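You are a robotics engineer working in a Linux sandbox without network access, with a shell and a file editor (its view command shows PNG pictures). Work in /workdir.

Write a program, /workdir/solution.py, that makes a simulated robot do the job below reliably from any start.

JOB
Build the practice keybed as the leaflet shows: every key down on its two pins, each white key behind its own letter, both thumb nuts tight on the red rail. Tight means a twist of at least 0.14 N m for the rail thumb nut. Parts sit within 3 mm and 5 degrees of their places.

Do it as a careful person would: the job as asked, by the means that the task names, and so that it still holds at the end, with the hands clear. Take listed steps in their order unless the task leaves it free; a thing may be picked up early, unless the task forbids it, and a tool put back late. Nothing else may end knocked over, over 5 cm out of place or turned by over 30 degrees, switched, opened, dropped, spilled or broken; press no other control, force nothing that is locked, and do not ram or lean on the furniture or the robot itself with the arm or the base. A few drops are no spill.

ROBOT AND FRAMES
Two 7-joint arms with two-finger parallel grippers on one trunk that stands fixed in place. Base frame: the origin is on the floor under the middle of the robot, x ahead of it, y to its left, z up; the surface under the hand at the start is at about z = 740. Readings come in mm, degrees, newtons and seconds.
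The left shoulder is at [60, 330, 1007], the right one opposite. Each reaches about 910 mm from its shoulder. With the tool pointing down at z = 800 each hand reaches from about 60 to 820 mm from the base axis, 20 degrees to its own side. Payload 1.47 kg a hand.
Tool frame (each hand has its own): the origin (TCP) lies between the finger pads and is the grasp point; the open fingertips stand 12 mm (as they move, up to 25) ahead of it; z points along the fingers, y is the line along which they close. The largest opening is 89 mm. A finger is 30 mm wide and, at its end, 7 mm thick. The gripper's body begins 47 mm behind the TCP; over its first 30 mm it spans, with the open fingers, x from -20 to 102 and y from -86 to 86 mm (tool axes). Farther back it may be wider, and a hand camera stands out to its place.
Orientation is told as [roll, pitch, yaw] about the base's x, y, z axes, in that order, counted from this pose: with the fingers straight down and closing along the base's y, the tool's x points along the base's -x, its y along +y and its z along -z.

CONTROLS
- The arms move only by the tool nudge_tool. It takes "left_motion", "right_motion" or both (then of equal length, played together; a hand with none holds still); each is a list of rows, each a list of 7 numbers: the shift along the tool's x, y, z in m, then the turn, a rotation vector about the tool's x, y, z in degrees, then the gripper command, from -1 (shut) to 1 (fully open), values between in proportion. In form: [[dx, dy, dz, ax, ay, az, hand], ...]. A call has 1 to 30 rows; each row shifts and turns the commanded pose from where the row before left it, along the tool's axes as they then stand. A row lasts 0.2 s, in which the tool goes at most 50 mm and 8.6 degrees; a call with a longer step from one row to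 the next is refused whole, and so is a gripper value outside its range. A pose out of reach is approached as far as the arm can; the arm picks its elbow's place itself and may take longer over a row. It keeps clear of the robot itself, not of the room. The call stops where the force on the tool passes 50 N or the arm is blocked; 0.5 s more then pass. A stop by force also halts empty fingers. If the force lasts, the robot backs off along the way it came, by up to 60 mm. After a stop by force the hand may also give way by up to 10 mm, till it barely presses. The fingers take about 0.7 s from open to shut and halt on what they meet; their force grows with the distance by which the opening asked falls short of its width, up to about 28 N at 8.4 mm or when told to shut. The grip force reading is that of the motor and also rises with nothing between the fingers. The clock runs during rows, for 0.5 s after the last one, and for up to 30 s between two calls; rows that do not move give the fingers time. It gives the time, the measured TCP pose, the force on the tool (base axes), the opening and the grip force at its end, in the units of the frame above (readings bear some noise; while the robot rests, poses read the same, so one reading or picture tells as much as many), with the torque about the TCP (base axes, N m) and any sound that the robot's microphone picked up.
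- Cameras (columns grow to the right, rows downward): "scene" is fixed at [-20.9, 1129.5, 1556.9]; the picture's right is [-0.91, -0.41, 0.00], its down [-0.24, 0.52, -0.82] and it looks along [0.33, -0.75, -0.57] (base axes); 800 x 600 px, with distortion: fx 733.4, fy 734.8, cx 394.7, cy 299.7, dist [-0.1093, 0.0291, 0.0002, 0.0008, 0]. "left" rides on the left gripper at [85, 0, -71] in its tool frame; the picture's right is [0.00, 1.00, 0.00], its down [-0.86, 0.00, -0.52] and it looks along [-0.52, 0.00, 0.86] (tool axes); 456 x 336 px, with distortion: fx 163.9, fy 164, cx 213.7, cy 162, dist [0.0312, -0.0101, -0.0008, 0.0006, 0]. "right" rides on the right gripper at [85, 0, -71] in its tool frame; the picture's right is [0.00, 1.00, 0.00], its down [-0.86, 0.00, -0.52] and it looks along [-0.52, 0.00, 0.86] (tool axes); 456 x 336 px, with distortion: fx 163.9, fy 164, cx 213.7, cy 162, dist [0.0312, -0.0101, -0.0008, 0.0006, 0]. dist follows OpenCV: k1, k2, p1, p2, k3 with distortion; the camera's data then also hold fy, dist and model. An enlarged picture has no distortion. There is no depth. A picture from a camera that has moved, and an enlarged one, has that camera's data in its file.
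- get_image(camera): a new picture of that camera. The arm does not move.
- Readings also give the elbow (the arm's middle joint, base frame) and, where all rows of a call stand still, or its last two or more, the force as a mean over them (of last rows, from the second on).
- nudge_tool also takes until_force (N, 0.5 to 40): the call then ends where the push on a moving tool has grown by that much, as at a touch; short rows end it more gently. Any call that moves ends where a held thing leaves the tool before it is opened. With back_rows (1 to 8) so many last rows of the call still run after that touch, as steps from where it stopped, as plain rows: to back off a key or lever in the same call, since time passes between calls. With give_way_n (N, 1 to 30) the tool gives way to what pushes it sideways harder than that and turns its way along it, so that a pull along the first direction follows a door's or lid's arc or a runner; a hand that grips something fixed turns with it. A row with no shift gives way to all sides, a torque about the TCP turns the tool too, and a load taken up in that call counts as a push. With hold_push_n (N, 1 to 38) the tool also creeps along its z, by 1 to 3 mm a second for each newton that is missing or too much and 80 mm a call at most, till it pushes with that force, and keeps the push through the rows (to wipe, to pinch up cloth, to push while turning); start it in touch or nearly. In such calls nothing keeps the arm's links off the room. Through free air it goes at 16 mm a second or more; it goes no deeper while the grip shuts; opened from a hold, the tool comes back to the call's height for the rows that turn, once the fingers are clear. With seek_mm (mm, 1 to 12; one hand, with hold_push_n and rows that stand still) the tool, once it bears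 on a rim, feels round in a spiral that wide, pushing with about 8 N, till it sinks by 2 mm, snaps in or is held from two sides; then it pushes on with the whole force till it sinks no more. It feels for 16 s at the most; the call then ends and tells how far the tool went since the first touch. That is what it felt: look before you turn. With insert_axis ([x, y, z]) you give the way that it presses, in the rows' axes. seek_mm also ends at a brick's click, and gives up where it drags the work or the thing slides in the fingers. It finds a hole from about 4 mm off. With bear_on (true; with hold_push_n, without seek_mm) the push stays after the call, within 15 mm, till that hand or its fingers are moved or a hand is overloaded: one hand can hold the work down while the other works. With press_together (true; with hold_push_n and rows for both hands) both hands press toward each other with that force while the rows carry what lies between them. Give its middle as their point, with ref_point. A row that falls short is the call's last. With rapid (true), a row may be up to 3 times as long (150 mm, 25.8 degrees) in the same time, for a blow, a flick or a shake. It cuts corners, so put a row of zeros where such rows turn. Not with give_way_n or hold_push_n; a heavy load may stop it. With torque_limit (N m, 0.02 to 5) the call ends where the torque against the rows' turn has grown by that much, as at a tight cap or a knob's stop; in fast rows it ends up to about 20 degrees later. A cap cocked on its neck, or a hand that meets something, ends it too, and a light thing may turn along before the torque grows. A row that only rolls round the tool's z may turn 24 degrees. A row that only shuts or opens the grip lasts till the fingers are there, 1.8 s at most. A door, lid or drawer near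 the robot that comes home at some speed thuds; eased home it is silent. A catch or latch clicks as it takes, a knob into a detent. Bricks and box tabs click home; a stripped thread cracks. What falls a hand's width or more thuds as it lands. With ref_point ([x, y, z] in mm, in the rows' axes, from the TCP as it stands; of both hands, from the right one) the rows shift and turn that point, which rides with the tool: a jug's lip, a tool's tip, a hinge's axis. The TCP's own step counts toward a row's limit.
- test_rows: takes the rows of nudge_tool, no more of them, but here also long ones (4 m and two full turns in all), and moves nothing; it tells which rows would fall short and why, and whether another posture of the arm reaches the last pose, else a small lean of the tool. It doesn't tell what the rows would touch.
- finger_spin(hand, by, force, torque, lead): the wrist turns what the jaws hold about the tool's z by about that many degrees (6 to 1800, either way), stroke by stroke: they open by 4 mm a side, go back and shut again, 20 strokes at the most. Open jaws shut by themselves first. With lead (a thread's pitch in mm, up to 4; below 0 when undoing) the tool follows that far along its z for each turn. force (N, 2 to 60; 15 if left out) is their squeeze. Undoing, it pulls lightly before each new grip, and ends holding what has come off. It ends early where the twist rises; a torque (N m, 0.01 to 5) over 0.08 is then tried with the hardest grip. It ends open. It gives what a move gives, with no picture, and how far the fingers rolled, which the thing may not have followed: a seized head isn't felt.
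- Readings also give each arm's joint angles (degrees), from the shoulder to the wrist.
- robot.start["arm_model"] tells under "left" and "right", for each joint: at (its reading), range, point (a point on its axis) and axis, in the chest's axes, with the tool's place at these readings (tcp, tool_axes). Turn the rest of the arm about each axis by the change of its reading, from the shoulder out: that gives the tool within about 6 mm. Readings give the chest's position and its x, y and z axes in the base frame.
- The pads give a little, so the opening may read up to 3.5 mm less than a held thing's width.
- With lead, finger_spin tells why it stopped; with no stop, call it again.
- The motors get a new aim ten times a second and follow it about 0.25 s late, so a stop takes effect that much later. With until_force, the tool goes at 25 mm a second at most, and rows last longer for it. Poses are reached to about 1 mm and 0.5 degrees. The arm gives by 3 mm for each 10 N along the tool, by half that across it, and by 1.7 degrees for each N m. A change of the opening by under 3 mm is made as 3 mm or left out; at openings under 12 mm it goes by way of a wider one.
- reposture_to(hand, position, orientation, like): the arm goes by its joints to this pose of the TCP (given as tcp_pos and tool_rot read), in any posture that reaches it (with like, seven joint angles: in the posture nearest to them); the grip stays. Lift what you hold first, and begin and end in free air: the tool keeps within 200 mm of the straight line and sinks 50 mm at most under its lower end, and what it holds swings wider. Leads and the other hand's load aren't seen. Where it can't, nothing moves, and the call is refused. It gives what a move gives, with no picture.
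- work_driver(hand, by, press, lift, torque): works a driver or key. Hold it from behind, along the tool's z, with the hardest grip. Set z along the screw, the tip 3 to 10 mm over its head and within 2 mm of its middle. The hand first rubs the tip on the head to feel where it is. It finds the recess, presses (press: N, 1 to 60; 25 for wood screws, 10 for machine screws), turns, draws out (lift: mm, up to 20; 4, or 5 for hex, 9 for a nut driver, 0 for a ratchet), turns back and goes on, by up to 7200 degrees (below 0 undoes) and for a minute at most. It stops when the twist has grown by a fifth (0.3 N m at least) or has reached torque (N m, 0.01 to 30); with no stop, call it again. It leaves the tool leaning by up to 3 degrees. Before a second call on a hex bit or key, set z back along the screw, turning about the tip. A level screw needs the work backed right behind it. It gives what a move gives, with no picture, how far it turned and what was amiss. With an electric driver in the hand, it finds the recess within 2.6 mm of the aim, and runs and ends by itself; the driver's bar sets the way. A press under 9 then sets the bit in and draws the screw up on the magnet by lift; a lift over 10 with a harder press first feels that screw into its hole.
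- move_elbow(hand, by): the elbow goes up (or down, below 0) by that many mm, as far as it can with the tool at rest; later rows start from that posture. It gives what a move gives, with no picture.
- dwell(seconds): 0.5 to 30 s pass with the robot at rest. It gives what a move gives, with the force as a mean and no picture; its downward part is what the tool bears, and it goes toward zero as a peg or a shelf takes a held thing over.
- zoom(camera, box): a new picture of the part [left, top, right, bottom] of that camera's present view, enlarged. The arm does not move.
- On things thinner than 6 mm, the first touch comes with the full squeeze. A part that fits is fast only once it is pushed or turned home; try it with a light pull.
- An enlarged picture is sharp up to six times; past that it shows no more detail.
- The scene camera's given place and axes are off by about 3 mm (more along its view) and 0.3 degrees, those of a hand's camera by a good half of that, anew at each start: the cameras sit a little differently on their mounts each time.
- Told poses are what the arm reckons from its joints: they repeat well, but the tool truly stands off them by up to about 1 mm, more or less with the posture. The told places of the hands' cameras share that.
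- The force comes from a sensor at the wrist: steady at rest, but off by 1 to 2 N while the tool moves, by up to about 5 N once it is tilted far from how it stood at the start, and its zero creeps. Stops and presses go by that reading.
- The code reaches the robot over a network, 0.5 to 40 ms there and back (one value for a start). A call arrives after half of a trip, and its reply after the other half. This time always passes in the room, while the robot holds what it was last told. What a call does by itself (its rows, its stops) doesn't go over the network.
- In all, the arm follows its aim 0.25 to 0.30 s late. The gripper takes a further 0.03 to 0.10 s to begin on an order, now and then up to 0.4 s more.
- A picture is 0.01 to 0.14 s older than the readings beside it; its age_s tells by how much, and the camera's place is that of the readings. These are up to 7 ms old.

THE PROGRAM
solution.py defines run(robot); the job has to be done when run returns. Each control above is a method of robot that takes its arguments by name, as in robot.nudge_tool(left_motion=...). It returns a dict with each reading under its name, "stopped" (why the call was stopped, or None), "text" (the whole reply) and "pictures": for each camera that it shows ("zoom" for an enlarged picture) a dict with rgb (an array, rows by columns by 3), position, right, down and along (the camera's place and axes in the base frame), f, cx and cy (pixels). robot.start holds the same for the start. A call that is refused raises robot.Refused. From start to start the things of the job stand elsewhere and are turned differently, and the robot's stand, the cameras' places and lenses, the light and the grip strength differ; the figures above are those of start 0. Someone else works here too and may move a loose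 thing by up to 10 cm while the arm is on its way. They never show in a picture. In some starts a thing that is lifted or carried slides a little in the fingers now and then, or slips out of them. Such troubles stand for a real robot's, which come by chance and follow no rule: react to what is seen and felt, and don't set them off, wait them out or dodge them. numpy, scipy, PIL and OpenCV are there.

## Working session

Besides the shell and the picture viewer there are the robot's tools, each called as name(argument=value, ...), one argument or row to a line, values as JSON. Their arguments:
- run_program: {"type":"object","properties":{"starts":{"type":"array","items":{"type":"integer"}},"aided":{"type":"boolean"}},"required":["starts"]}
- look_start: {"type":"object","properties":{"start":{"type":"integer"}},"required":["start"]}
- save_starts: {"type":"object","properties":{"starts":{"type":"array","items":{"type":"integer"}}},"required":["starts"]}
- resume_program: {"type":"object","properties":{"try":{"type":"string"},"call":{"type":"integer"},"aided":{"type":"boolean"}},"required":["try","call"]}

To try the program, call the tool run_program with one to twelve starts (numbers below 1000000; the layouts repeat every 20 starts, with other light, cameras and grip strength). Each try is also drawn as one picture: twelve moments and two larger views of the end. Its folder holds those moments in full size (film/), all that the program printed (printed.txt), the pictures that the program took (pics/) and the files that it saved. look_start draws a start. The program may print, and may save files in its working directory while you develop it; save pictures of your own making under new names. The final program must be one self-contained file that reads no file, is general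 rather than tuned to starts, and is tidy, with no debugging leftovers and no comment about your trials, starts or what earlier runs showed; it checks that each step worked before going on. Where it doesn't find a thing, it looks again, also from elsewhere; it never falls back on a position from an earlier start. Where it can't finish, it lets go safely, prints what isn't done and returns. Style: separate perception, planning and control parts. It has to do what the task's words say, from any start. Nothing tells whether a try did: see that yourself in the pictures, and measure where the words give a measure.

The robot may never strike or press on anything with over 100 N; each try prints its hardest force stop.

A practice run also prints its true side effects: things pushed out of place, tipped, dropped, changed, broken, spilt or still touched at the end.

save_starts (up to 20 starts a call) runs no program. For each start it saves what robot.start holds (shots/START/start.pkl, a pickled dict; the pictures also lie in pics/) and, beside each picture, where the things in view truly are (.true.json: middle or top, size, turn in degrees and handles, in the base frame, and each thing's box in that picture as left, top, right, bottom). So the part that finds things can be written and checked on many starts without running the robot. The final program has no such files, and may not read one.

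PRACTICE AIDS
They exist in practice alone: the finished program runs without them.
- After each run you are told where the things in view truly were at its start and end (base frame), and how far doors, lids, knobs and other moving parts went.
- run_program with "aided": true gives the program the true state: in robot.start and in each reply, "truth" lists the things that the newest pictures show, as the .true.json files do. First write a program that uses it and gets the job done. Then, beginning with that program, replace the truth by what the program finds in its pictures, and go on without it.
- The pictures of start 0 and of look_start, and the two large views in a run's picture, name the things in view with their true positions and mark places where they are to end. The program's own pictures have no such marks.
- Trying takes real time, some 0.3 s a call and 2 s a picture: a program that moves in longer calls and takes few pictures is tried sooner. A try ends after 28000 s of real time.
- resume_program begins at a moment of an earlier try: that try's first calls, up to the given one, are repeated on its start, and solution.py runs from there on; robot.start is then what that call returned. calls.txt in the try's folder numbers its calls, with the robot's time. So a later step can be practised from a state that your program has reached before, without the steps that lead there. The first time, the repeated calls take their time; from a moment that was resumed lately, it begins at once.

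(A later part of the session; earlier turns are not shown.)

```bash
cd /workdir; head -c 2500 runs/003_start0/printed.txt; ls runs/003_start0/pics | grep png | tr '\n' ' '; cat runs/003_start0/calls.txt | cut -c1-200 | head -8
cat > dev/mont.py <<'EOF'
import sys, numpy as np
from PIL import Image, ImageDraw
def mont(files,out,cols=3,scale=1):
    ims=[Image.open(f).convert('RGB') for f in files]
    w=max(i.width for i in ims); h=max(i.height for i in ims)
    w=int(w*scale);h=int(h*scale)
    rows=(len(ims)+cols-1)//cols
    M=Image.new('RGB',(w*cols,h*rows))
    for k,(i,f) in enumerate(zip(ims,files)):
        i=i.resize((int(i.width*scale),int(i.height*scale)),Image.LANCZOS)
        ImageDraw.Draw(i).text((3,3),f.split('/')[-1][:-4],fill=(255,255,0))
        M.paste(i,((k%cols)*w,(k//cols)*h))
    M.save(out)
if __name__=='__main__':
    mont(sys.argv[4:],sys.argv[1],int(sys.argv[2]),float(sys.argv[3]))
EOF
P=runs/003_start0/pics; F=($(ls $P/*.png | tail -n +4)); python3 dev/mont.py /tmp/a.png 3 1.15 ${F[@]:1:9}; python3 dev/mont.py /tmp/b.png 3 1.15 ${F[@]:11:10}
```

```text
left go [450.  75. 950.] -> [450.2  75.7 950.7] [0.0, 0.1, 0.2] None F [0.1, -0.2, 0.3] w 88.8 t 1.4 real 1.42 [] [59.6, 0.3, -26.5, 119.3, 0.2, 60.4, -146.9]
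time: 1.4
left_tcp_pos: [450.2, 75.7, 950.7]
left_tool_rot: [0.0, 0.1, 0.2]
left_contact_force: [0.1, -0.2, 0.3]
left_wrist_torque: [0.03, 0.0, 0.0]
left_gripper_width: 88.8
left_gripper_force: 0.1
left_joint angles: [59.6, 0.3, -26.5, 119.3, 0.2, 60.4, -146.9]
left_elbow: [105.1, 300.0, 1299.9]
right_tcp_pos: [470.8, -265.7, 1008.5]
right_tool_rot: [0.0, 0.0, 0.0]
right_contact_force: [0.0, -0.2, 0.2]
right_wrist_torque: [0.02, -0.01, 0.01]
right_gripper_width: 88.8
right_gripper_force: 0.0
right_joint angles: [93.5, -41.9, -65.5, 119.9, -37.9, 82.4, -139.2]
right_elbow: [119.1, -506.1, 1238.9]
left joints allow a turn about the tool's z of: [20.0, -320.0]
chest position: [-0.0, 0.0, 1006.9]
chest axes: [[1.0, 0.0, 0.0], [0.0, 1.0, 0.0], [0.0, 0.0, 1.0]]
{'stopped': None, 'time': 1.4, 'left_tcp_pos': [450.2, 75.7, 950.7], 'left_tool_rot': [0.0, 0.1, 0.2], 'left_contact_force': [0.1, -0.2, 0.3], 'left_wrist_torque': [0.03, 0.0, 0.0], 'left_gripper_width': 88.8, 'left_gripper_force': 0.1, 'left_joint angles': [59.6, 0.3, -26.5, 119.3, 0.2, 60.4, -146.9], 'left_elbow': [105.1, 300.0, 1299.9], 'right_tcp_pos': [470.8, -265.7, 1008.5], 'right_tool_rot': [0.0, 0.0, 0.0], 'right_contact_force': [0.0, -0.2, 0.2], 'right_wrist_torque': [0.02, -0.01, 0.01], 'right_gripper_width': 88.8, 'right_gripper_force': 0.0, 'right_joint angles': [93.5, -41.9, -65.5, 119.9, -37.9, 82.4, -139.2], 'right_elbow': [119.1, -506.1, 1238.9], "left joints allow a turn about the tool's z of": [20.0, -320.0], 'chest position': [-0.0, 0.0, 1006.9], 'chest axes': [[1.0, 0.0, 0.0], [0.0, 1.0, 0.0], [0.0, 0.0, 1.0]]}
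left go [450.  75. 950.] -> [450.1  74.3 949.3] [-0.1, -0.1, 0.1] None F [0.1, -0.1, 0.0] w 88.8 t 2.2 real 0.74 [] [59.6, 0.4, -26.4, 119.6, 0.3, 59.9, -146.9]
left go [450.  75. 950.] -> [449.8  75.5 950.3] [-0.1, -0.1, -0.4] None F [0.1, 0.0, 0.0] w 88.8 t 3.6 real 1.16 [] [59.5, 0.2, -26.4, 119.7, 0.2, 60.1, -147.4]
1.1794826984405518 taken ['stopped', 'text', 'taken', 'pictures']
zoom 1.52 times; it has an f, cx and cy of its own real 0.91
zoom 4.94 times; it has an f, cx and cy of its own real 0.69
zoom 5.01 times; it has an f, cx and cy of its own real 0.67
zoom 5.01 times; it has an f, cx and cy of its own real 0.63
zoom 5.03 times; it has an f, cx and cy of its own real 0.67
zoom 5.04 times; it has an f, cx and c000_left.png 000_right.png 000_scene.png 004_left.png 005_zoom.png 006_zoom.png 007_zoom.png 008_zoom.png 009_zoom.png 010_zoom.png 011_zoom.png 012_zoom.png 013_zoom.png 016_left.png 017_zoom.png 018_zoom.png 019_zoom.png 020_zoom.png 021_zoom.png 022_zoom.png 023_zoom.png 024_zoom.png 025_zoom.png 026_zoom.png 1 1.4 s nudge_tool
2 2.2 s nudge_tool
3 3.6 s nudge_tool
4 3.6 s get_image
5 3.7 s zoom
6 3.7 s zoom
7 3.8 s zoom
8 3.8 s zoom
```

View /tmp/a.png

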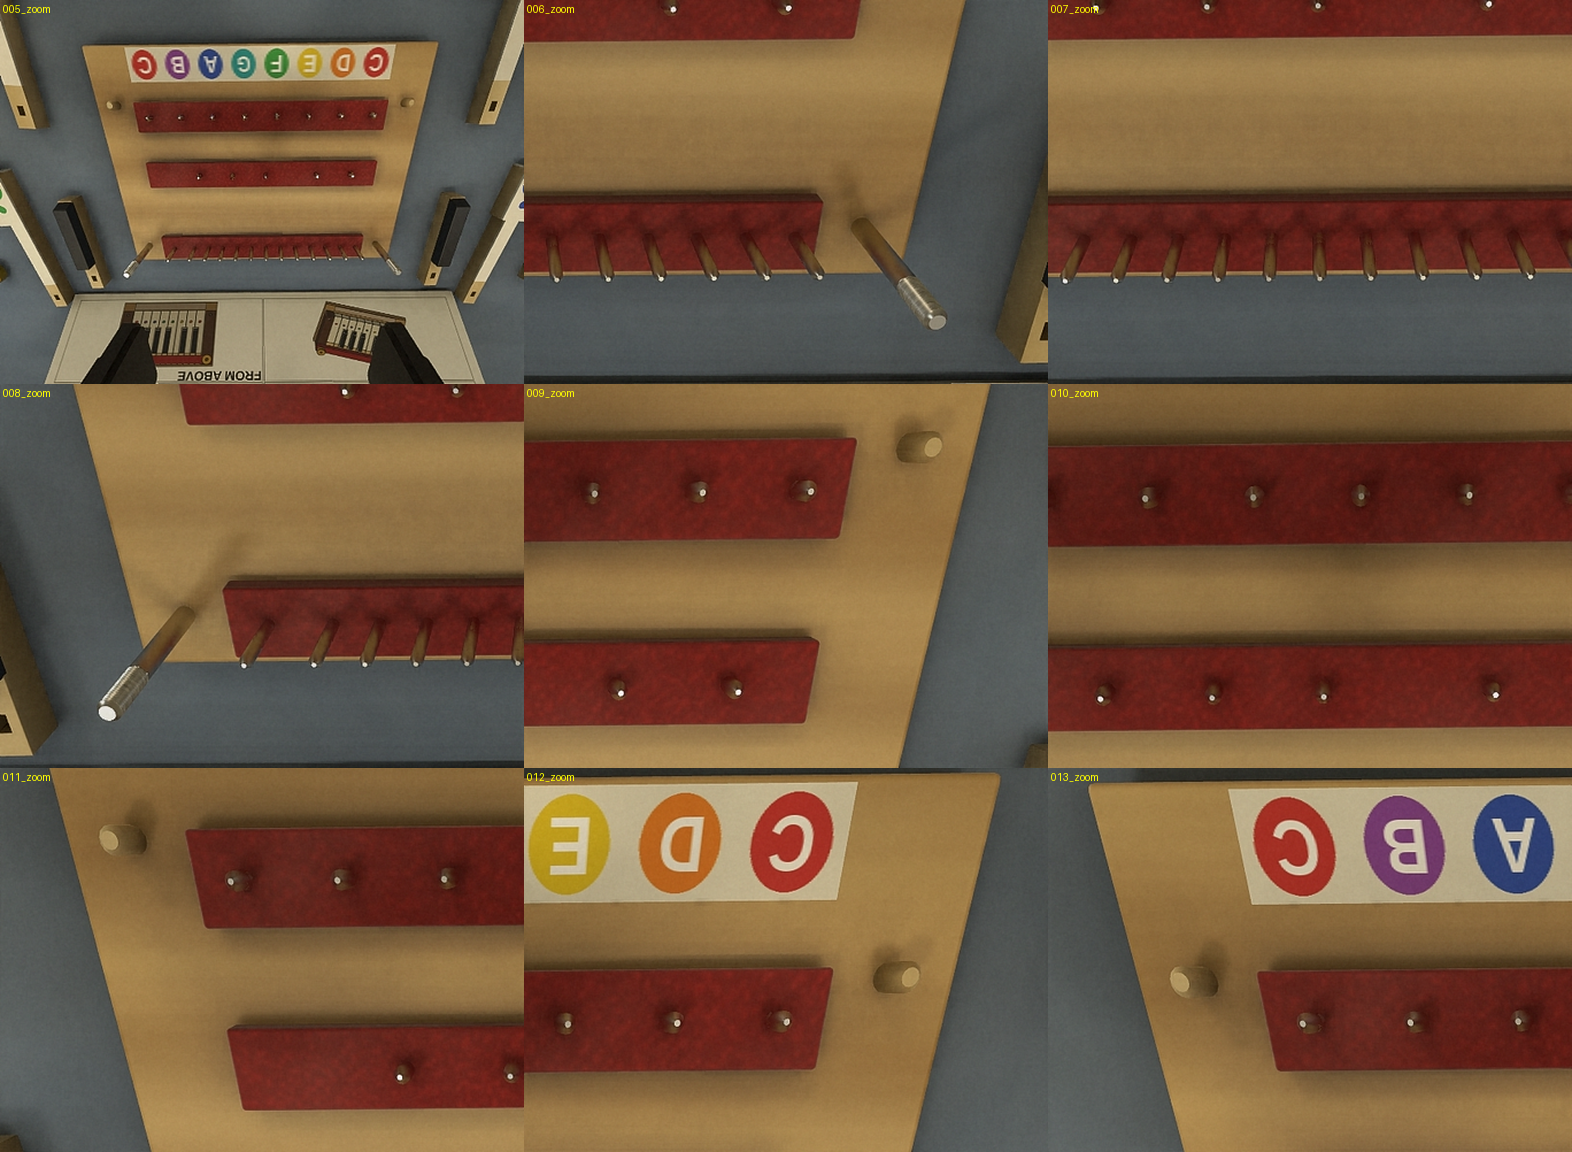

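View /tmp/b.png

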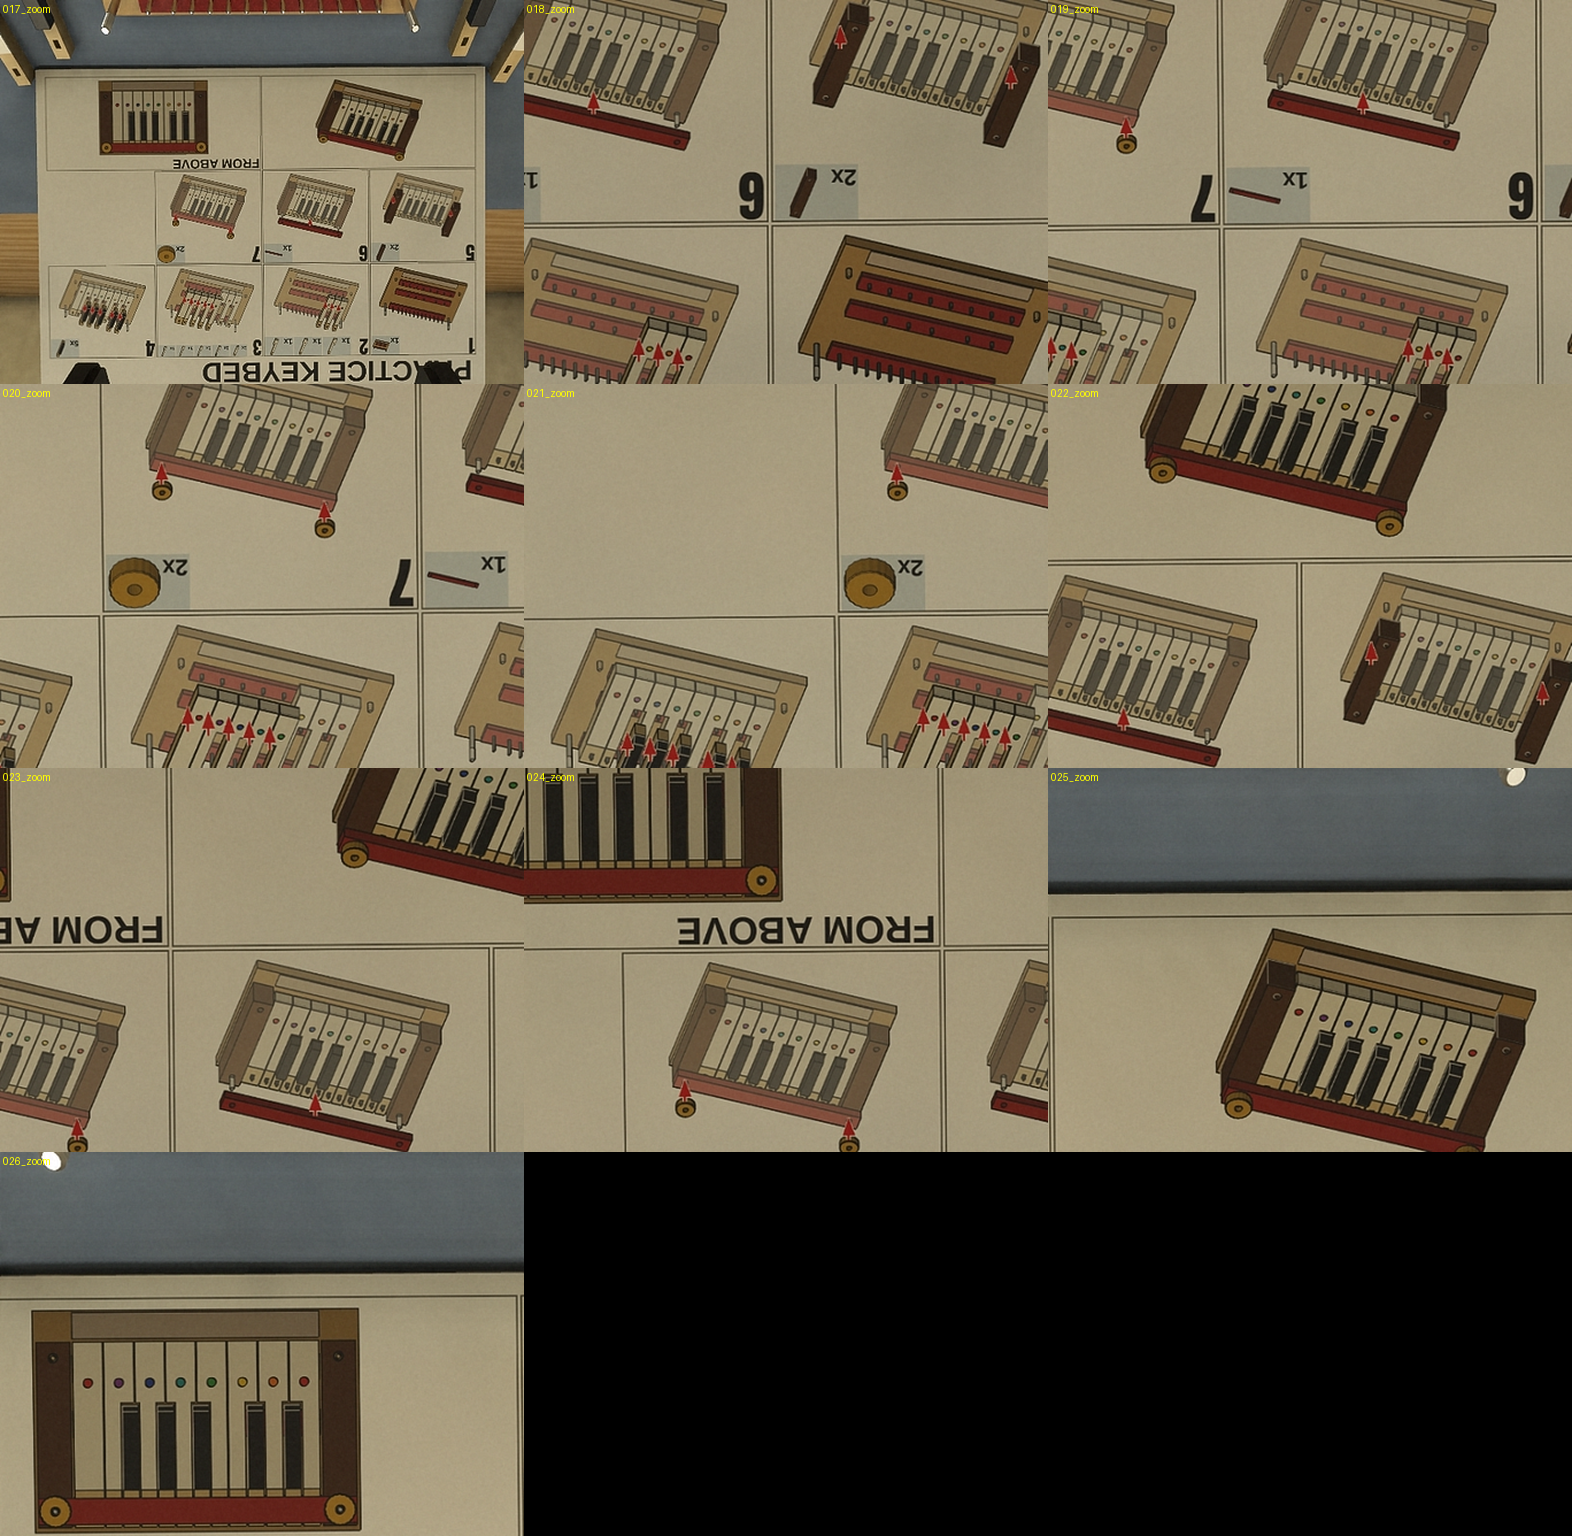

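```bash
cd /workdir; cat > dev/base.py <<'EOF'
import numpy as np, time, pickle
from scipy.spatial.transform import Rotation as Rot
R0=np.diag([-1.,1,-1])
def rpy(r,p,y): return Rot.from_euler('xyz',[r,p,y],degrees=True).as_matrix()@R0
class Arm:
    def __init__(s,robot,side,st):
        s.r=robot; s.side=side; s.st=st; s.g=1.0; s.sync()
    def sync(s): s.cp=s.pos(); s.cR=s.rot()
    def pos(s): return np.array(s.st[s.side+'_tcp_pos'])
    def rot(s): return rpy(*s.st[s.side+'_tool_rot'])
    def show(s,tag=''):
        print(s.side,tag,np.round(s.cp,1),'->',s.pos(),s.st[s.side+'_tool_rot'],s.st['stopped'],'F',s.st[s.side+'_contact_force'],'T',s.st[s.side+'_wrist_torque'],'w',s.st[s.side+'_gripper_width'],s.st[s.side+'_gripper_force'],'t',s.st['time'])
        ex=[l for l in s.st['text'].split('\n') if not l.startswith(('left','right','time','chest'))]
        if ex: print('   ',ex)
    def dwell(s,t=0.5):
        s.st=s.r.dwell(seconds=t); s.show('dwell')
    def go(s,p=None,R=None,g=None,step=45,extra=0,**kw):
        p0=s.cp; Ra=s.cR; R=Ra if R is None else R; p=p0 if p is None else np.array(p,float)
        if g is not None: s.g=g
        rv=Rot.from_matrix(Ra.T@R).as_rotvec(degrees=True)
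        n=int(max(1,np.ceil(np.linalg.norm(p-p0)/step),np.ceil(np.linalg.norm(rv)/8)))
        rows=[];Rc=Ra
        for i in range(n):
            rows.append([*(Rc.T@(p-p0)/n/1000),*(rv/n),s.g]); Rc=Rc@Rot.from_rotvec(rv/n,degrees=True).as_matrix()
        rows+=[[0,0,0,0,0,0,s.g]]*extra
        rows=[[float(x) for x in r] for r in rows]
        t=time.time()
        for i in range(0,len(rows),30):
            s.st=s.r.nudge_tool(**{s.side+'_motion':rows[i:i+30]},**kw)
        s.cp=p; s.cR=R
        s.show('go')
        if s.st['stopped']: s.sync()
        return s.st
SH=[]
def shot(robot,cam,tag):
    p=robot.get_image(camera=cam)['pictures'][cam]; SH.append((tag,p)); return p
def zoom_at(robot,cam,pic,P,k,tag=''):
    d=np.array(P)-pic['position']; z=d@pic['along']
    u=pic['cx']+pic['f']*(d@pic['right'])/z; v=pic['cy']+pic['f']*(d@pic['down'])/z
    H,W=pic['rgb'].shape[:2]; w=W/k/2; h=H/k/2
    u=np.clip(u,w,W-w); v=np.clip(v,h,H-h)
    r=robot.zoom(camera=cam,box=[int(u-w),int(v-h),int(u+w),int(v+h)])
    SH.append((tag,r['pictures']['zoom']))
    return r['pictures']['zoom']
def save(): pickle.dump(SH,open('shots.pkl','wb'))
EOF
cat dev/base.py > solution.py; cat >> solution.py <<'EOF'
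def run(robot):
    L=Arm(robot,'left',robot.start); R=Arm(robot,'right',robot.start)
    L.go([450,75,950],rpy(0,0,0)); L.dwell(); L.dwell(); L.dwell(2)
    for d in ([0.3,0,0],[0.3,0,0],[0.3,0,0],[0,.5,0],[0,.5,0],[0,-1,0],[0,0,.5],[-5,0,0],[5,0,0]):
        L.go(L.cp+d); L.dwell()
    T=robot.start['truth']
    def view(A,t,tag):
        c=np.array(t); 
        for j,(off,k) in enumerate([([50,0,110],2.2),([-10,-50,110],2.6)]):
            A.go(c+off,rpy(0,0,0),extra=2)
            pic=shot(robot,A.side,tag+'_full%d'%j)
            zoom_at(robot,A.side,pic,c,k,tag+'_all%d'%j)
            zoom_at(robot,A.side,pic,c+[-45,0,0],5,tag+'_front%d'%j)
            zoom_at(robot,A.side,pic,c+[50,0,0],5,tag+'_rear%d'%j)
    for t in T:
        c=np.array(t['centre'])+[0,0,9]; n=t['name'].replace(' piano key','').replace(' ','')
        if n=='keyframe' or (n=='sharp' and c[0]>400): continue
        view(L if c[1]>75 else R,c,n+str(int(c[1])))
    view(R,[490,-215,765],'nuts')
    R.go([450,-300,1000])
    # frame from many places
    for j,(p,r) in enumerate([([450,75,900],(0,0,0)),([450,160,880],(0,0,0)),([450,-10,880],(0,0,0)),([370,160,870],(0,0,0)),([370,-10,870],(0,0,0))]):
        L.go(p,rpy(*r),extra=2)
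        pic=shot(robot,'left','frame_full%d'%j)
        for P in ([460,165,775],[460,75,775],[460,-15,775],[375,165,770],[375,75,770],[375,-15,770]):
            zoom_at(robot,'left',pic,P,3.5,'frame%d'%j)
        if j>=3:
            for P in ([285,175,762],[285,75,762],[285,-25,762]): zoom_at(robot,'left',pic,P,3,'rail%d'%j)
    save()
EOF
```

```text
(no output)
```

run_program(
  starts=[0],
  aided=true,
)

```text
start 0: the program ran to its end; ended at 84 s after 199 calls; force stops 0; side effects: none; picture: runs/004_start0/film.png
truly, at the start (base frame, mm): key frame middle [413.0, 75.0, 788.0], turned -90.0 degrees; low c piano key middle [310.0, 305.0, 761.0], turned -94.0 degrees; d piano key middle [310.0, -267.0, 761.0], turned -89.0 degrees; e piano key middle [310.0, -99.0, 761.0], turned -93.0 degrees; f piano key middle [483.0, -155.0, 761.0], turned -86.0 degrees; g piano key middle [310.0, 249.0, 761.0], turned -90.0 degrees; a piano key middle [483.0, 305.0, 761.0], turned -94.0 degrees; b piano key middle [310.0, 417.0, 761.0], turned -89.0 degrees; high c piano key middle [310.0, -211.0, 761.0], turned -91.0 degrees; sharp piano key middle [483.0, 249.0, 766.0], turned -89.0 degrees; sharp piano key middle [310.0, 361.0, 766.0], turned -88.0 degrees; sharp piano key middle [483.0, 361.0, 766.0], turned -91.0 degrees; sharp piano key middle [310.0, -155.0, 766.0], turned -90.0 degrees; sharp piano key middle [483.0, -99.0, 766.0], turned -89.0 degrees; cheek block middle [489.0, 452.0, 769.0], turned 92.0 degrees; cheek block middle [450.0, -309.0, 769.0], turned -3.0 degrees
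truly, at the end (base frame, mm): key frame middle [413.0, 75.0, 788.0], turned -90.0 degrees; low c piano key middle [310.0, 305.0, 761.0], turned -94.0 degrees; d piano key middle [310.0, -267.0, 761.0], turned -89.0 degrees; e piano key middle [310.0, -99.0, 761.0], turned -93.0 degrees; f piano key middle [483.0, -155.0, 761.0], turned -86.0 degrees; g piano key middle [310.0, 249.0, 761.0], turned -90.0 degrees; a piano key middle [483.0, 305.0, 761.0], turned -94.0 degrees; b piano key middle [310.0, 417.0, 761.0], turned -89.0 degrees; high c piano key middle [310.0, -211.0, 761.0], turned -91.0 degrees; sharp piano key middle [483.0, 249.0, 766.0], turned -89.0 degrees; sharp piano key middle [310.0, 361.0, 766.0], turned -88.0 degrees; sharp piano key middle [483.0, 361.0, 766.0], turned -91.0 degrees; sharp piano key middle [310.0, -155.0, 766.0], turned -90.0 degrees; sharp piano key middle [483.0, -99.0, 766.0], turned -89.0 degrees; cheek block middle [489.0, 452.0, 769.0], turned 92.0 degrees; cheek block middle [450.0, -309.0, 769.0], turned -3.0 degrees
47.7
left go [300. 367. 880.] -> [299.3 366.9 879.6] [0.1, -0.1, 0.0] None F [0.2, 0.2, -0.2] T [-0.02, 0.03, 0.0] w 88.8 0.2 t 49.2
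right go [ 360. -211.  880.] -> [ 359.3 -211.7  880.1] [0.0, 0.0, -0.1] None F [-0.3, 0.1, 0.0] T [-0.01, -0.03, 0.01] w 88.8 0.1 t 51.0
right go [ 300. -261.  880.] -> [ 300.  -260.8  879.7] [0.0, 0.0, -0.1] None F [0.0, -0.2, 0.1] T [0.03, 0.01, 0.01] w 88.8 0.1 t 52.6
left go [360. 361. 885.] -> [359.7 361.1 885.2] [0.1, 0.0, 0.0] None F [0.1, 0.1, -0.3] T [-0.02, 0.01, -0.01] w 88.8 0.0 t 54.1
left go [300. 311. 885.] -> [299.3 311.1 884.5] [0.1, -0.1, 0.0] None F [0.1, 0.1, -0.2] T [-0.02, 0.01, 0.0] w 88.8 0.1 t 55.7
right go [ 360. -155.  885.] -> [ 359.4 -154.8  884.9] [0.0, 0.0, -0.1] None F [-0.1, -0.4, 0.1] T [0.05, -0.02, 0.0] w 88.8 0.1 t 57.5
right go [ 300. -205.  885.] -> [ 299.6 -204.9  884.8] [0.0, 0.0, -0.1] None F [-0.2, -0.1, 0.1] T [0.01, -0.02, 0.0] w 88.8 0.0 t 59.1
left go [539. 452. 888.] -> [538.3 451.5 887.9] [0.1, 0.0, 0.0] None F [0.2, 0.1, -0.5] T [-0.02, 0.03, 0.0] w 88.8 0.1 t 61.7
left go [479. 402. 888.] -> [478.3 401.4 887.5] [0.1, 0.0, 0.0] None F [0.3, 0.2, -0.5] T [-0.04, 0.04, 0.0] w 88.8 0.0 t 63.2
right go [ 500. -309.  888.] -> [ 499.8 -309.5  887.9] [0.0, 0.0, 0.0] None F [-0.1, -0.1, 0.0] T [0.01, -0.01, 0.01] w 88.8 0.1 t 65.6
right go [ 440. -359.  888.] -> [ 439.  -359.2  888.2] [0.0, -0.1, -0.1] None F [-0.2, -0.2, -0.1] T [0.02, -0.03, 0.0] w 88.8 0.0 t 67.2
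right go [ 540. -215.  875.] -> [ 539.1 -214.9  875.4] [0.0, 0.0, 0.0] None F [-0.3, 0.1, 0.0] T [-0.01, -0.03, 0.0] w 88.8 0.0 t 69.2
right go [ 480. -265.  875.] -> [ 479.3 -265.4  875.5] [0.0, 0.0, -0.1] None F [0.0, 0.0, 0.0] T [0.0, 0.02, 0.01] w 88.8 0.2 t 70.8
right go [ 450. -300. 1000.] -> [ 448.8 -300.8 1000.6] [0.2, -0.3, -0.1] None F [-0.2, -0.4, 0.3] T [0.04, -0.01, 0.0] w 88.8 0.1 t 72.1
left go [450.  75. 900.] -> [449.1  74.4 899.5] [0.2, 0.1, 0.0] None F [0.3, 0.0, -0.2] T [-0.01, 0.04, 0.0] w 88.8 0.1 t 74.7
left go [450. 160. 880.] -> [449.3 159.3 879.5] [0.1, 0.0, 0.0] None F [0.4, 0.2, -0.3] T [-0.04, 0.05, 0.0] w 88.8 0.0 t 76.5
left go [450. -10. 880.] -> [449.2 -11.2 879.4] [0.2, 0.1, 0.0] None F [0.3, 0.1, -0.2] T [-0.02, 0.04, 0.0] w 88.8 0.1 t 78.6
left go [370. 160. 870.] -> [369.4 159.6 870. ] [0.1, 0.0, 0.0] None F [0.1, 0.3, -0.6] T [-0.05, 0.0, 0.0] w 88.8 0.0 t 80.9
left go [370. -10. 870.] -> [368.9 -10.9 869.5] [0.2, 0.1, 0.0] None F [0.2, 0.0, 0.0] T [-0.01, 0.03, 0.0] w 88.8 0.1 t 83.2
```

```bash
cd /workdir; head -24 runs/004_start0/printed.txt | cut -c1-150; ls runs/004_start0
cat > dev/geo.py <<'EOF'
import numpy as np, cv2, pickle
from PIL import Image, ImageDraw
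def proj(p,P):
    d=np.asarray(P,float)-p['position']; z=d@p['along']; x=d@p['right']/z; y=d@p['down']/z
    if 'dist' in p:
        k1,k2,p1,p2,k3=p['dist']; r2=x*x+y*y; s=1+r2*(k1+r2*(k2+r2*k3))
        x,y=x*s+2*p1*x*y+p2*(r2+2*x*x), y*s+p1*(r2+2*y*y)+2*p2*x*y
    return np.stack([p['cx']+p['f']*x,p['cy']+p.get('fy',p['f'])*y],-1)
def ortho(p,O,ex,ey,xr,yr,s):
    xs=np.arange(xr[0],xr[1],1/s); ys=np.arange(yr[0],yr[1],1/s)
    P=np.array(O)+xs[None,:,None]*np.array(ex)+ys[:,None,None]*np.array(ey)
    uv=proj(p,P).astype(np.float32)
    return cv2.remap(p['rgb'],uv[...,0],uv[...,1],cv2.INTER_CUBIC)
def grid(im,xr,yr,s,step=10):
    I=Image.fromarray(im); D=ImageDraw.Draw(I,'RGBA')
    for x in range(int(np.ceil(xr[0]/step))*step,int(xr[1]),step):
        u=(x-xr[0])*s; D.line([u,0,u,I.height],fill=(0,255,255,70)); D.text((u+1,0),str(x),fill=(255,255,0))
    for y in range(int(np.ceil(yr[0]/step))*step,int(yr[1]),step):
        v=(y-yr[0])*s; D.line([0,v,I.width,v],fill=(0,255,255,70)); D.text((0,v),str(y),fill=(255,255,0))
    return np.array(I)
EOF
cat > /tmp/a.py <<'EOF'
import sys; sys.path.insert(0,'dev')
from geo import *
S=pickle.load(open('runs/004_start0/shots.pkl','rb'))
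print([t for t,p in S])
D=dict(S)
ims=[D[k]['rgb'][:334] for k in ['lowc305_full0','lowc305_all0','lowc305_rear0','lowc305_all1','sharp361_all0','sharp361_all1','cheekblock452_all0','cheekblock452_all1','cheekblock-309_all0','nuts_all0','nuts_all1','nuts_front1']]
Image.fromarray(np.vstack([np.hstack(ims[i:i+3]) for i in range(0,12,3)])).save('/tmp/a.png')
EOF
python3 /tmp/a.py
```

```text
left go [450.  75. 950.] -> [450.2  75.5 949.9] [0.2, 0.1, 0.1] None F [0.1, 0.0, 0.0] T [0.0, 0.0, 0.0] w 88.8 0.1 t 1.5
left dwell [450.  75. 950.] -> [450.1  75.4 950.3] [0.1, -0.1, 0.0] None F [-0.1, -0.2, -0.1] T [0.03, -0.02, 0.0] w 88.8 0.1 t 2.5
left dwell [450.  75. 950.] -> [450.2  75.4 950.3] [0.1, -0.1, 0.0] None F [-0.1, 0.0, 0.0] T [0.0, -0.01, 0.0] w 88.8 0.0 t 3.5
left dwell [450.  75. 950.] -> [450.1  75.4 950.3] [0.1, -0.1, 0.0] None F [0.1, -0.1, -0.2] T [0.01, 0.01, 0.0] w 88.8 0.1 t 6.1
left go [450.3  75.  950. ] -> [450.2  75.4 950.3] [0.1, -0.1, 0.0] None F [0.0, 0.0, -0.1] T [0.0, -0.01, 0.0] w 88.8 0.2 t 6.9
left dwell [450.3  75.  950. ] -> [450.2  75.4 950.3] [0.1, -0.1, 0.0] None F [-0.2, -0.2, 0.0] T [0.02, -0.03, 0.0] w 88.8 0.1 t 7.9
left go [450.6  75.  950. ] -> [450.2  75.4 950.3] [0.1, -0.1, 0.0] None F [-0.1, 0.0, 0.1] T [0.0, -0.01, 0.0] w 88.8 0.1 t 8.7
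left dwell [450.6  75.  950. ] -> [450.2  75.4 950.3] [0.1, -0.1, 0.0] None F [-0.2, 0.0, 0.1] T [0.0, -0.03, 0.0] w 88.8 0.1 t 9.7
left go [450.9  75.  950. ] -> [451.   75.2 950.3] [0.1, -0.1, 0.0] None F [0.1, -0.3, -0.1] T [0.04, 0.01, 0.0] w 88.8 0.0 t 10.5
left dwell [450.9  75.  950. ] -> [450.8  75.  950.3] [0.1, -0.1, 0.0] None F [0.2, -0.4, -0.2] T [0.06, 0.03, 0.0] w 88.8 0.1 t 11.6
left go [450.9  75.5 950. ] -> [450.8  75.  950.3] [0.1, -0.1, 0.0] None F [0.0, -0.1, -0.2] T [0.01, 0.0, 0.0] w 88.8 0.1 t 12.3
left dwell [450.9  75.5 950. ] -> [450.8  75.  950.3] [0.1, -0.1, 0.0] None F [-0.1, -0.3, -0.3] T [0.05, -0.02, 0.0] w 88.8 0.0 t 13.4
left go [450.9  76.  950. ] -> [451.4  76.5 950.3] [0.1, -0.1, 0.0] None F [0.1, -0.2, -0.2] T [0.03, 0.01, 0.0] w 88.8 0.0 t 14.2
left dwell [450.9  76.  950. ] -> [451.4  76.4 950.4] [0.1, -0.1, 0.0] None F [0.2, -0.3, -0.1] T [0.04, 0.03, 0.01] w 88.8 0.0 t 15.2
left go [450.9  75.  950. ] -> [450.8  74.9 950.5] [0.1, -0.1, 0.0] None F [0.1, -0.2, -0.3] T [0.03, 0.01, 0.0] w 88.8 0.0 t 16.0
left dwell [450.9  75.  950. ] -> [450.9  75.1 950.5] [0.1, -0.1, 0.0] None F [0.1, -0.1, -0.4] T [0.01, 0.02, 0.0] w 88.8 0.1 t 17.0
left go [450.9  75.  950.5] -> [450.9  75.1 950.5] [0.1, -0.1, 0.0] None F [0.1, -0.3, -0.3] T [0.05, 0.01, 0.0] w 88.8 0.0 t 17.8
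left dwell [450.9  75.  950.5] -> [450.9  75.1 950.5] [0.1, -0.1, 0.0] None F [0.2, -0.2, -0.4] T [0.03, 0.03, 0.0] w 88.8 0.0 t 18.8
left go [445.9  75.  950.5] -> [445.7  75.1 950.3] [0.1, -0.1, 0.0] None F [0.2, -0.1, -0.3] T [0.01, 0.02, 0.0] w 88.8 0.1 t 19.6
left dwell [445.9  75.  950.5] -> [446.1  75.2 950.3] [0.1, -0.1, 0.0] None F [0.3, -0.2, -0.4] T [0.02, 0.04, 0.0] w 88.8 0.1 t 20.6
left go [450.9  75.  950.5] -> [451.1  74.9 950.5] [0.1, -0.1, 0.0] None F [0.1, -0.3, -0.3] T [0.04, 0.02, 0.0] w 88.8 0.0 t 21.4
left dwell [450.9  75.  950.5] -> [451.   74.9 950.5] [0.1, -0.1, 0.0] None F [0.3, -0.2, -0.1] T [0.03, 0.04, 0.0] w 88.8 0.0 t 22.4
left go [360. 305. 880.] -> [359.9 304.5 879.4] [0.1, -0.1, 0.0] None F [0.3, -0.1, -0.2] T [0.01, 0.04, 0.0] w 88.8 0.0 t 24.6
left go [300. 255. 880.] -> [299.9 255.4 880.1] [0.1, -0.1, 0.0] None F [0.4, 0.0, -0.2] T [0.0, 0.06, 0.0] w 88.8 0.1 t 26.2
calls.txt
film
film.png
pics
printed.txt
shots.pkl
solution.py
['lowc305_full0', 'lowc305_all0', 'lowc305_front0', 'lowc305_rear0', 'lowc305_full1', 'lowc305_all1', 'lowc305_front1', 'lowc305_rear1', 'd-267_full0', 'd-267_all0', 'd-267_front0', 'd-267_rear0', 'd-267_full1', 'd-267_all1', 'd-267_front1', 'd-267_rear1', 'e-99_full0', 'e-99_all0', 'e-99_front0', 'e-99_rear0', 'e-99_full1', 'e-99_all1', 'e-99_front1', 'e-99_rear1', 'f-155_full0', 'f-155_all0', 'f-155_front0', 'f-155_rear0', 'f-155_full1', 'f-155_all1', 'f-155_front1', 'f-155_rear1', 'g249_full0', 'g249_all0', 'g249_front0', 'g249_rear0', 'g249_full1', 'g249_all1', 'g249_front1', 'g249_rear1', 'a305_full0', 'a305_all0', 'a305_front0', 'a305_rear0', 'a305_full1', 'a305_all1', 'a305_front1', 'a305_rear1', 'b417_full0', 'b417_all0', 'b417_front0', 'b417_rear0', 'b417_full1', 'b417_all1', 'b417_front1', 'b417_rear1',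 'highc-211_full0', 'highc-211_all0', 'highc-211_front0', 'highc-211_rear0', 'highc-211_full1', 'highc-211_all1', 'highc-211_front1', 'highc-211_rear1', 'sharp361_full0', 'sharp361_all0', 'sharp361_front0', 'sharp361_rear0', 'sharp361_full1', 'sharp361_all1', 'sharp361_front1', 'sharp361_rear1', 'sharp-155_full0', 'sharp-155_all0', 'sharp-155_front0', 'sharp-155_rear0', 'sharp-155_full1', 'sharp-155_all1', 'sharp-155_front1', 'sharp-155_rear1', 'cheekblock452_full0', 'cheekblock452_all0', 'cheekblock452_front0', 'cheekblock452_rear0', 'cheekblock452_full1', 'cheekblock452_all1', 'cheekblock452_front1', 'cheekblock452_rear1', 'cheekblock-309_full0', 'cheekblock-309_all0', 'cheekblock-309_front0', 'cheekblock-309_rear0', 'cheekblock-309_full1', 'cheekblock-309_all1', 'cheekblock-309_front1', 'cheekblock-309_rear1', 'nuts_full0', 'nuts_all0', 'nuts_front0', 'nuts_rear0', 'nuts_full1', 'nuts_all1', 'nuts_front1', 'nuts_rear1', 'frame_full0', 'frame0', 'frame0', 'frame0', 'frame0', 'frame0', 'frame0', 'frame_full1', 'frame1', 'frame1', 'frame1', 'frame1', 'frame1', 'frame1', 'frame_full2', 'frame2', 'frame2', 'frame2', 'frame2', 'frame2', 'frame2', 'frame_full3', 'frame3', 'frame3', 'frame3', 'frame3', 'frame3', 'frame3', 'rail3', 'rail3', 'rail3', 'frame_full4', 'frame4', 'frame4', 'frame4', 'frame4', 'frame4', 'frame4', 'rail4', 'rail4', 'rail4']
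```

View /tmp/a.png

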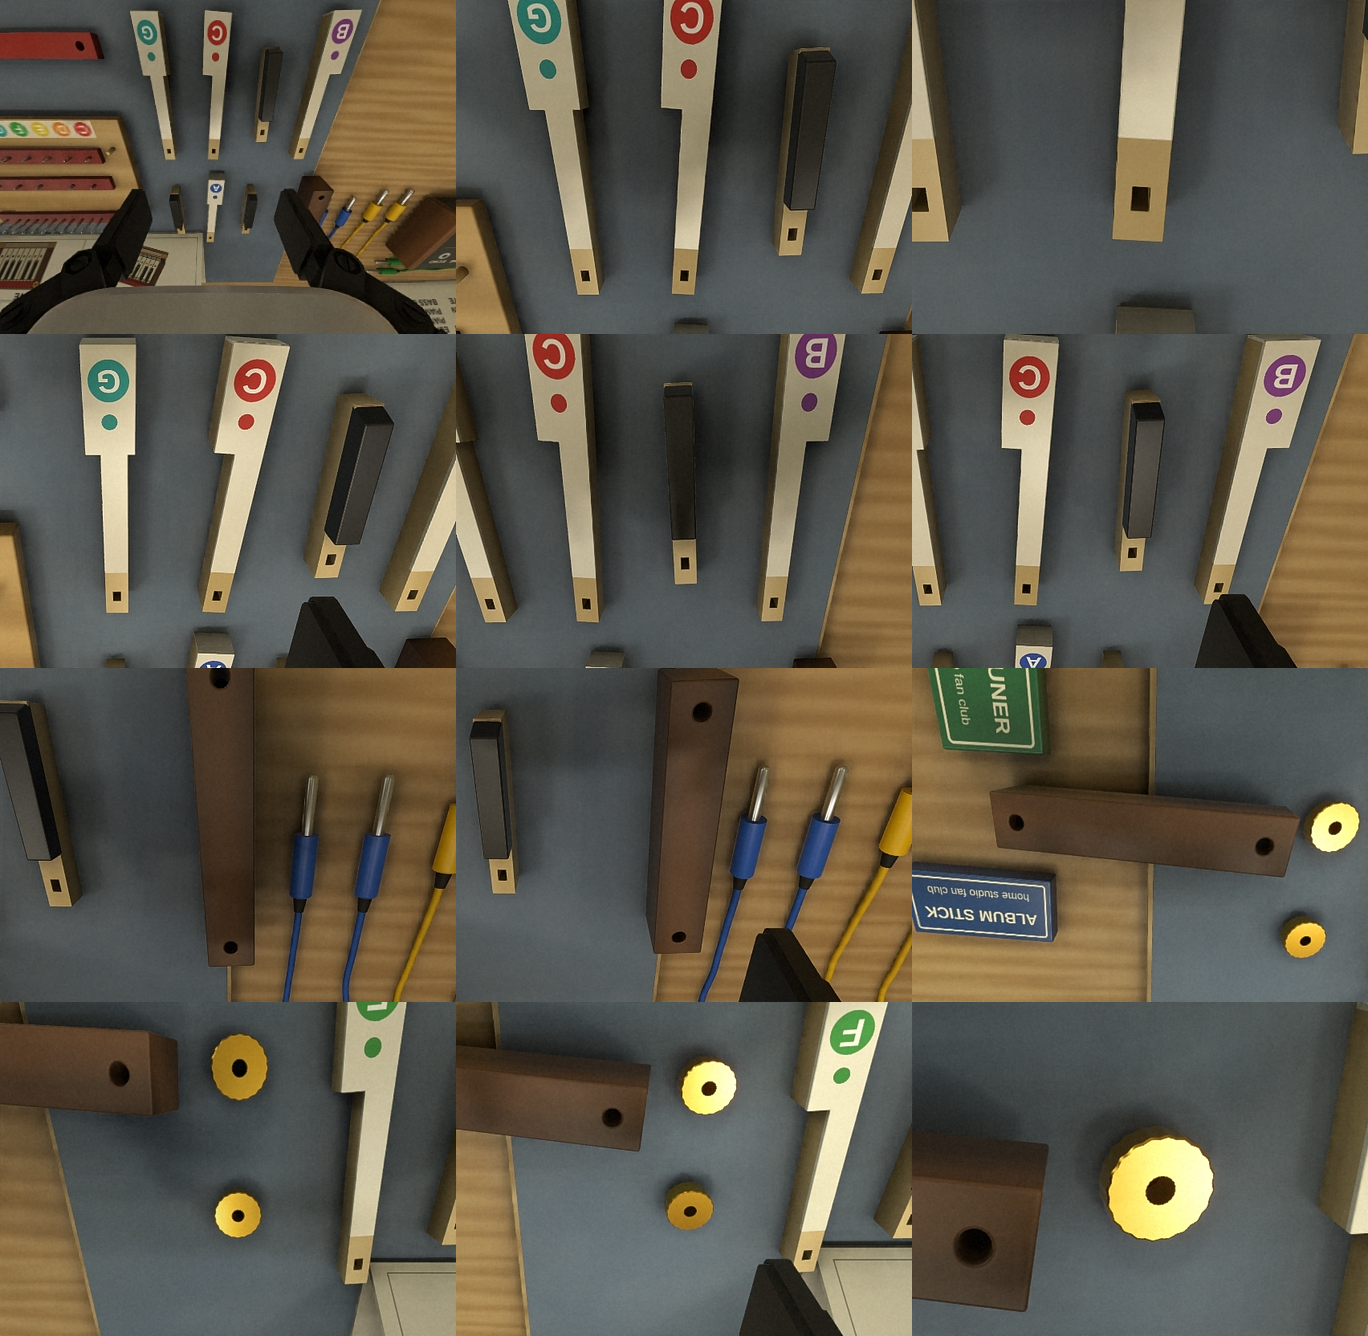

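```bash
cd /workdir; cat > /tmp/a.py <<'EOF'
import sys,json; sys.path.insert(0,'dev')
from geo import *
S=pickle.load(open('runs/004_start0/shots.pkl','rb'))
D=dict(S)
T=json.load(open('shots/0/pics/000_scene.true.json'))['things']
out=[]
for t in T:
    c=np.array(t['centre']); n=t['name'].replace(' piano key','').replace(' ','')+str(int(c[1]))
    if n+'_all0' not in D or 'cheek' in n: continue
    a=np.radians(t['yaw']+90); ex=[np.cos(a),np.sin(a),0]; ey=[np.sin(a),-np.cos(a),0]
    xr=(-78,78); yr=(-16,16); s=5
    out.append(np.hstack([grid(ortho(D[n+k],[c[0],c[1],770],ex,ey,xr,yr,s),xr,yr,s) for k in('_all0','_all1')]))
Image.fromarray(np.vstack(out)).save('/tmp/a.png')
EOF
python3 /tmp/a.py
```

```text
(no output)
```

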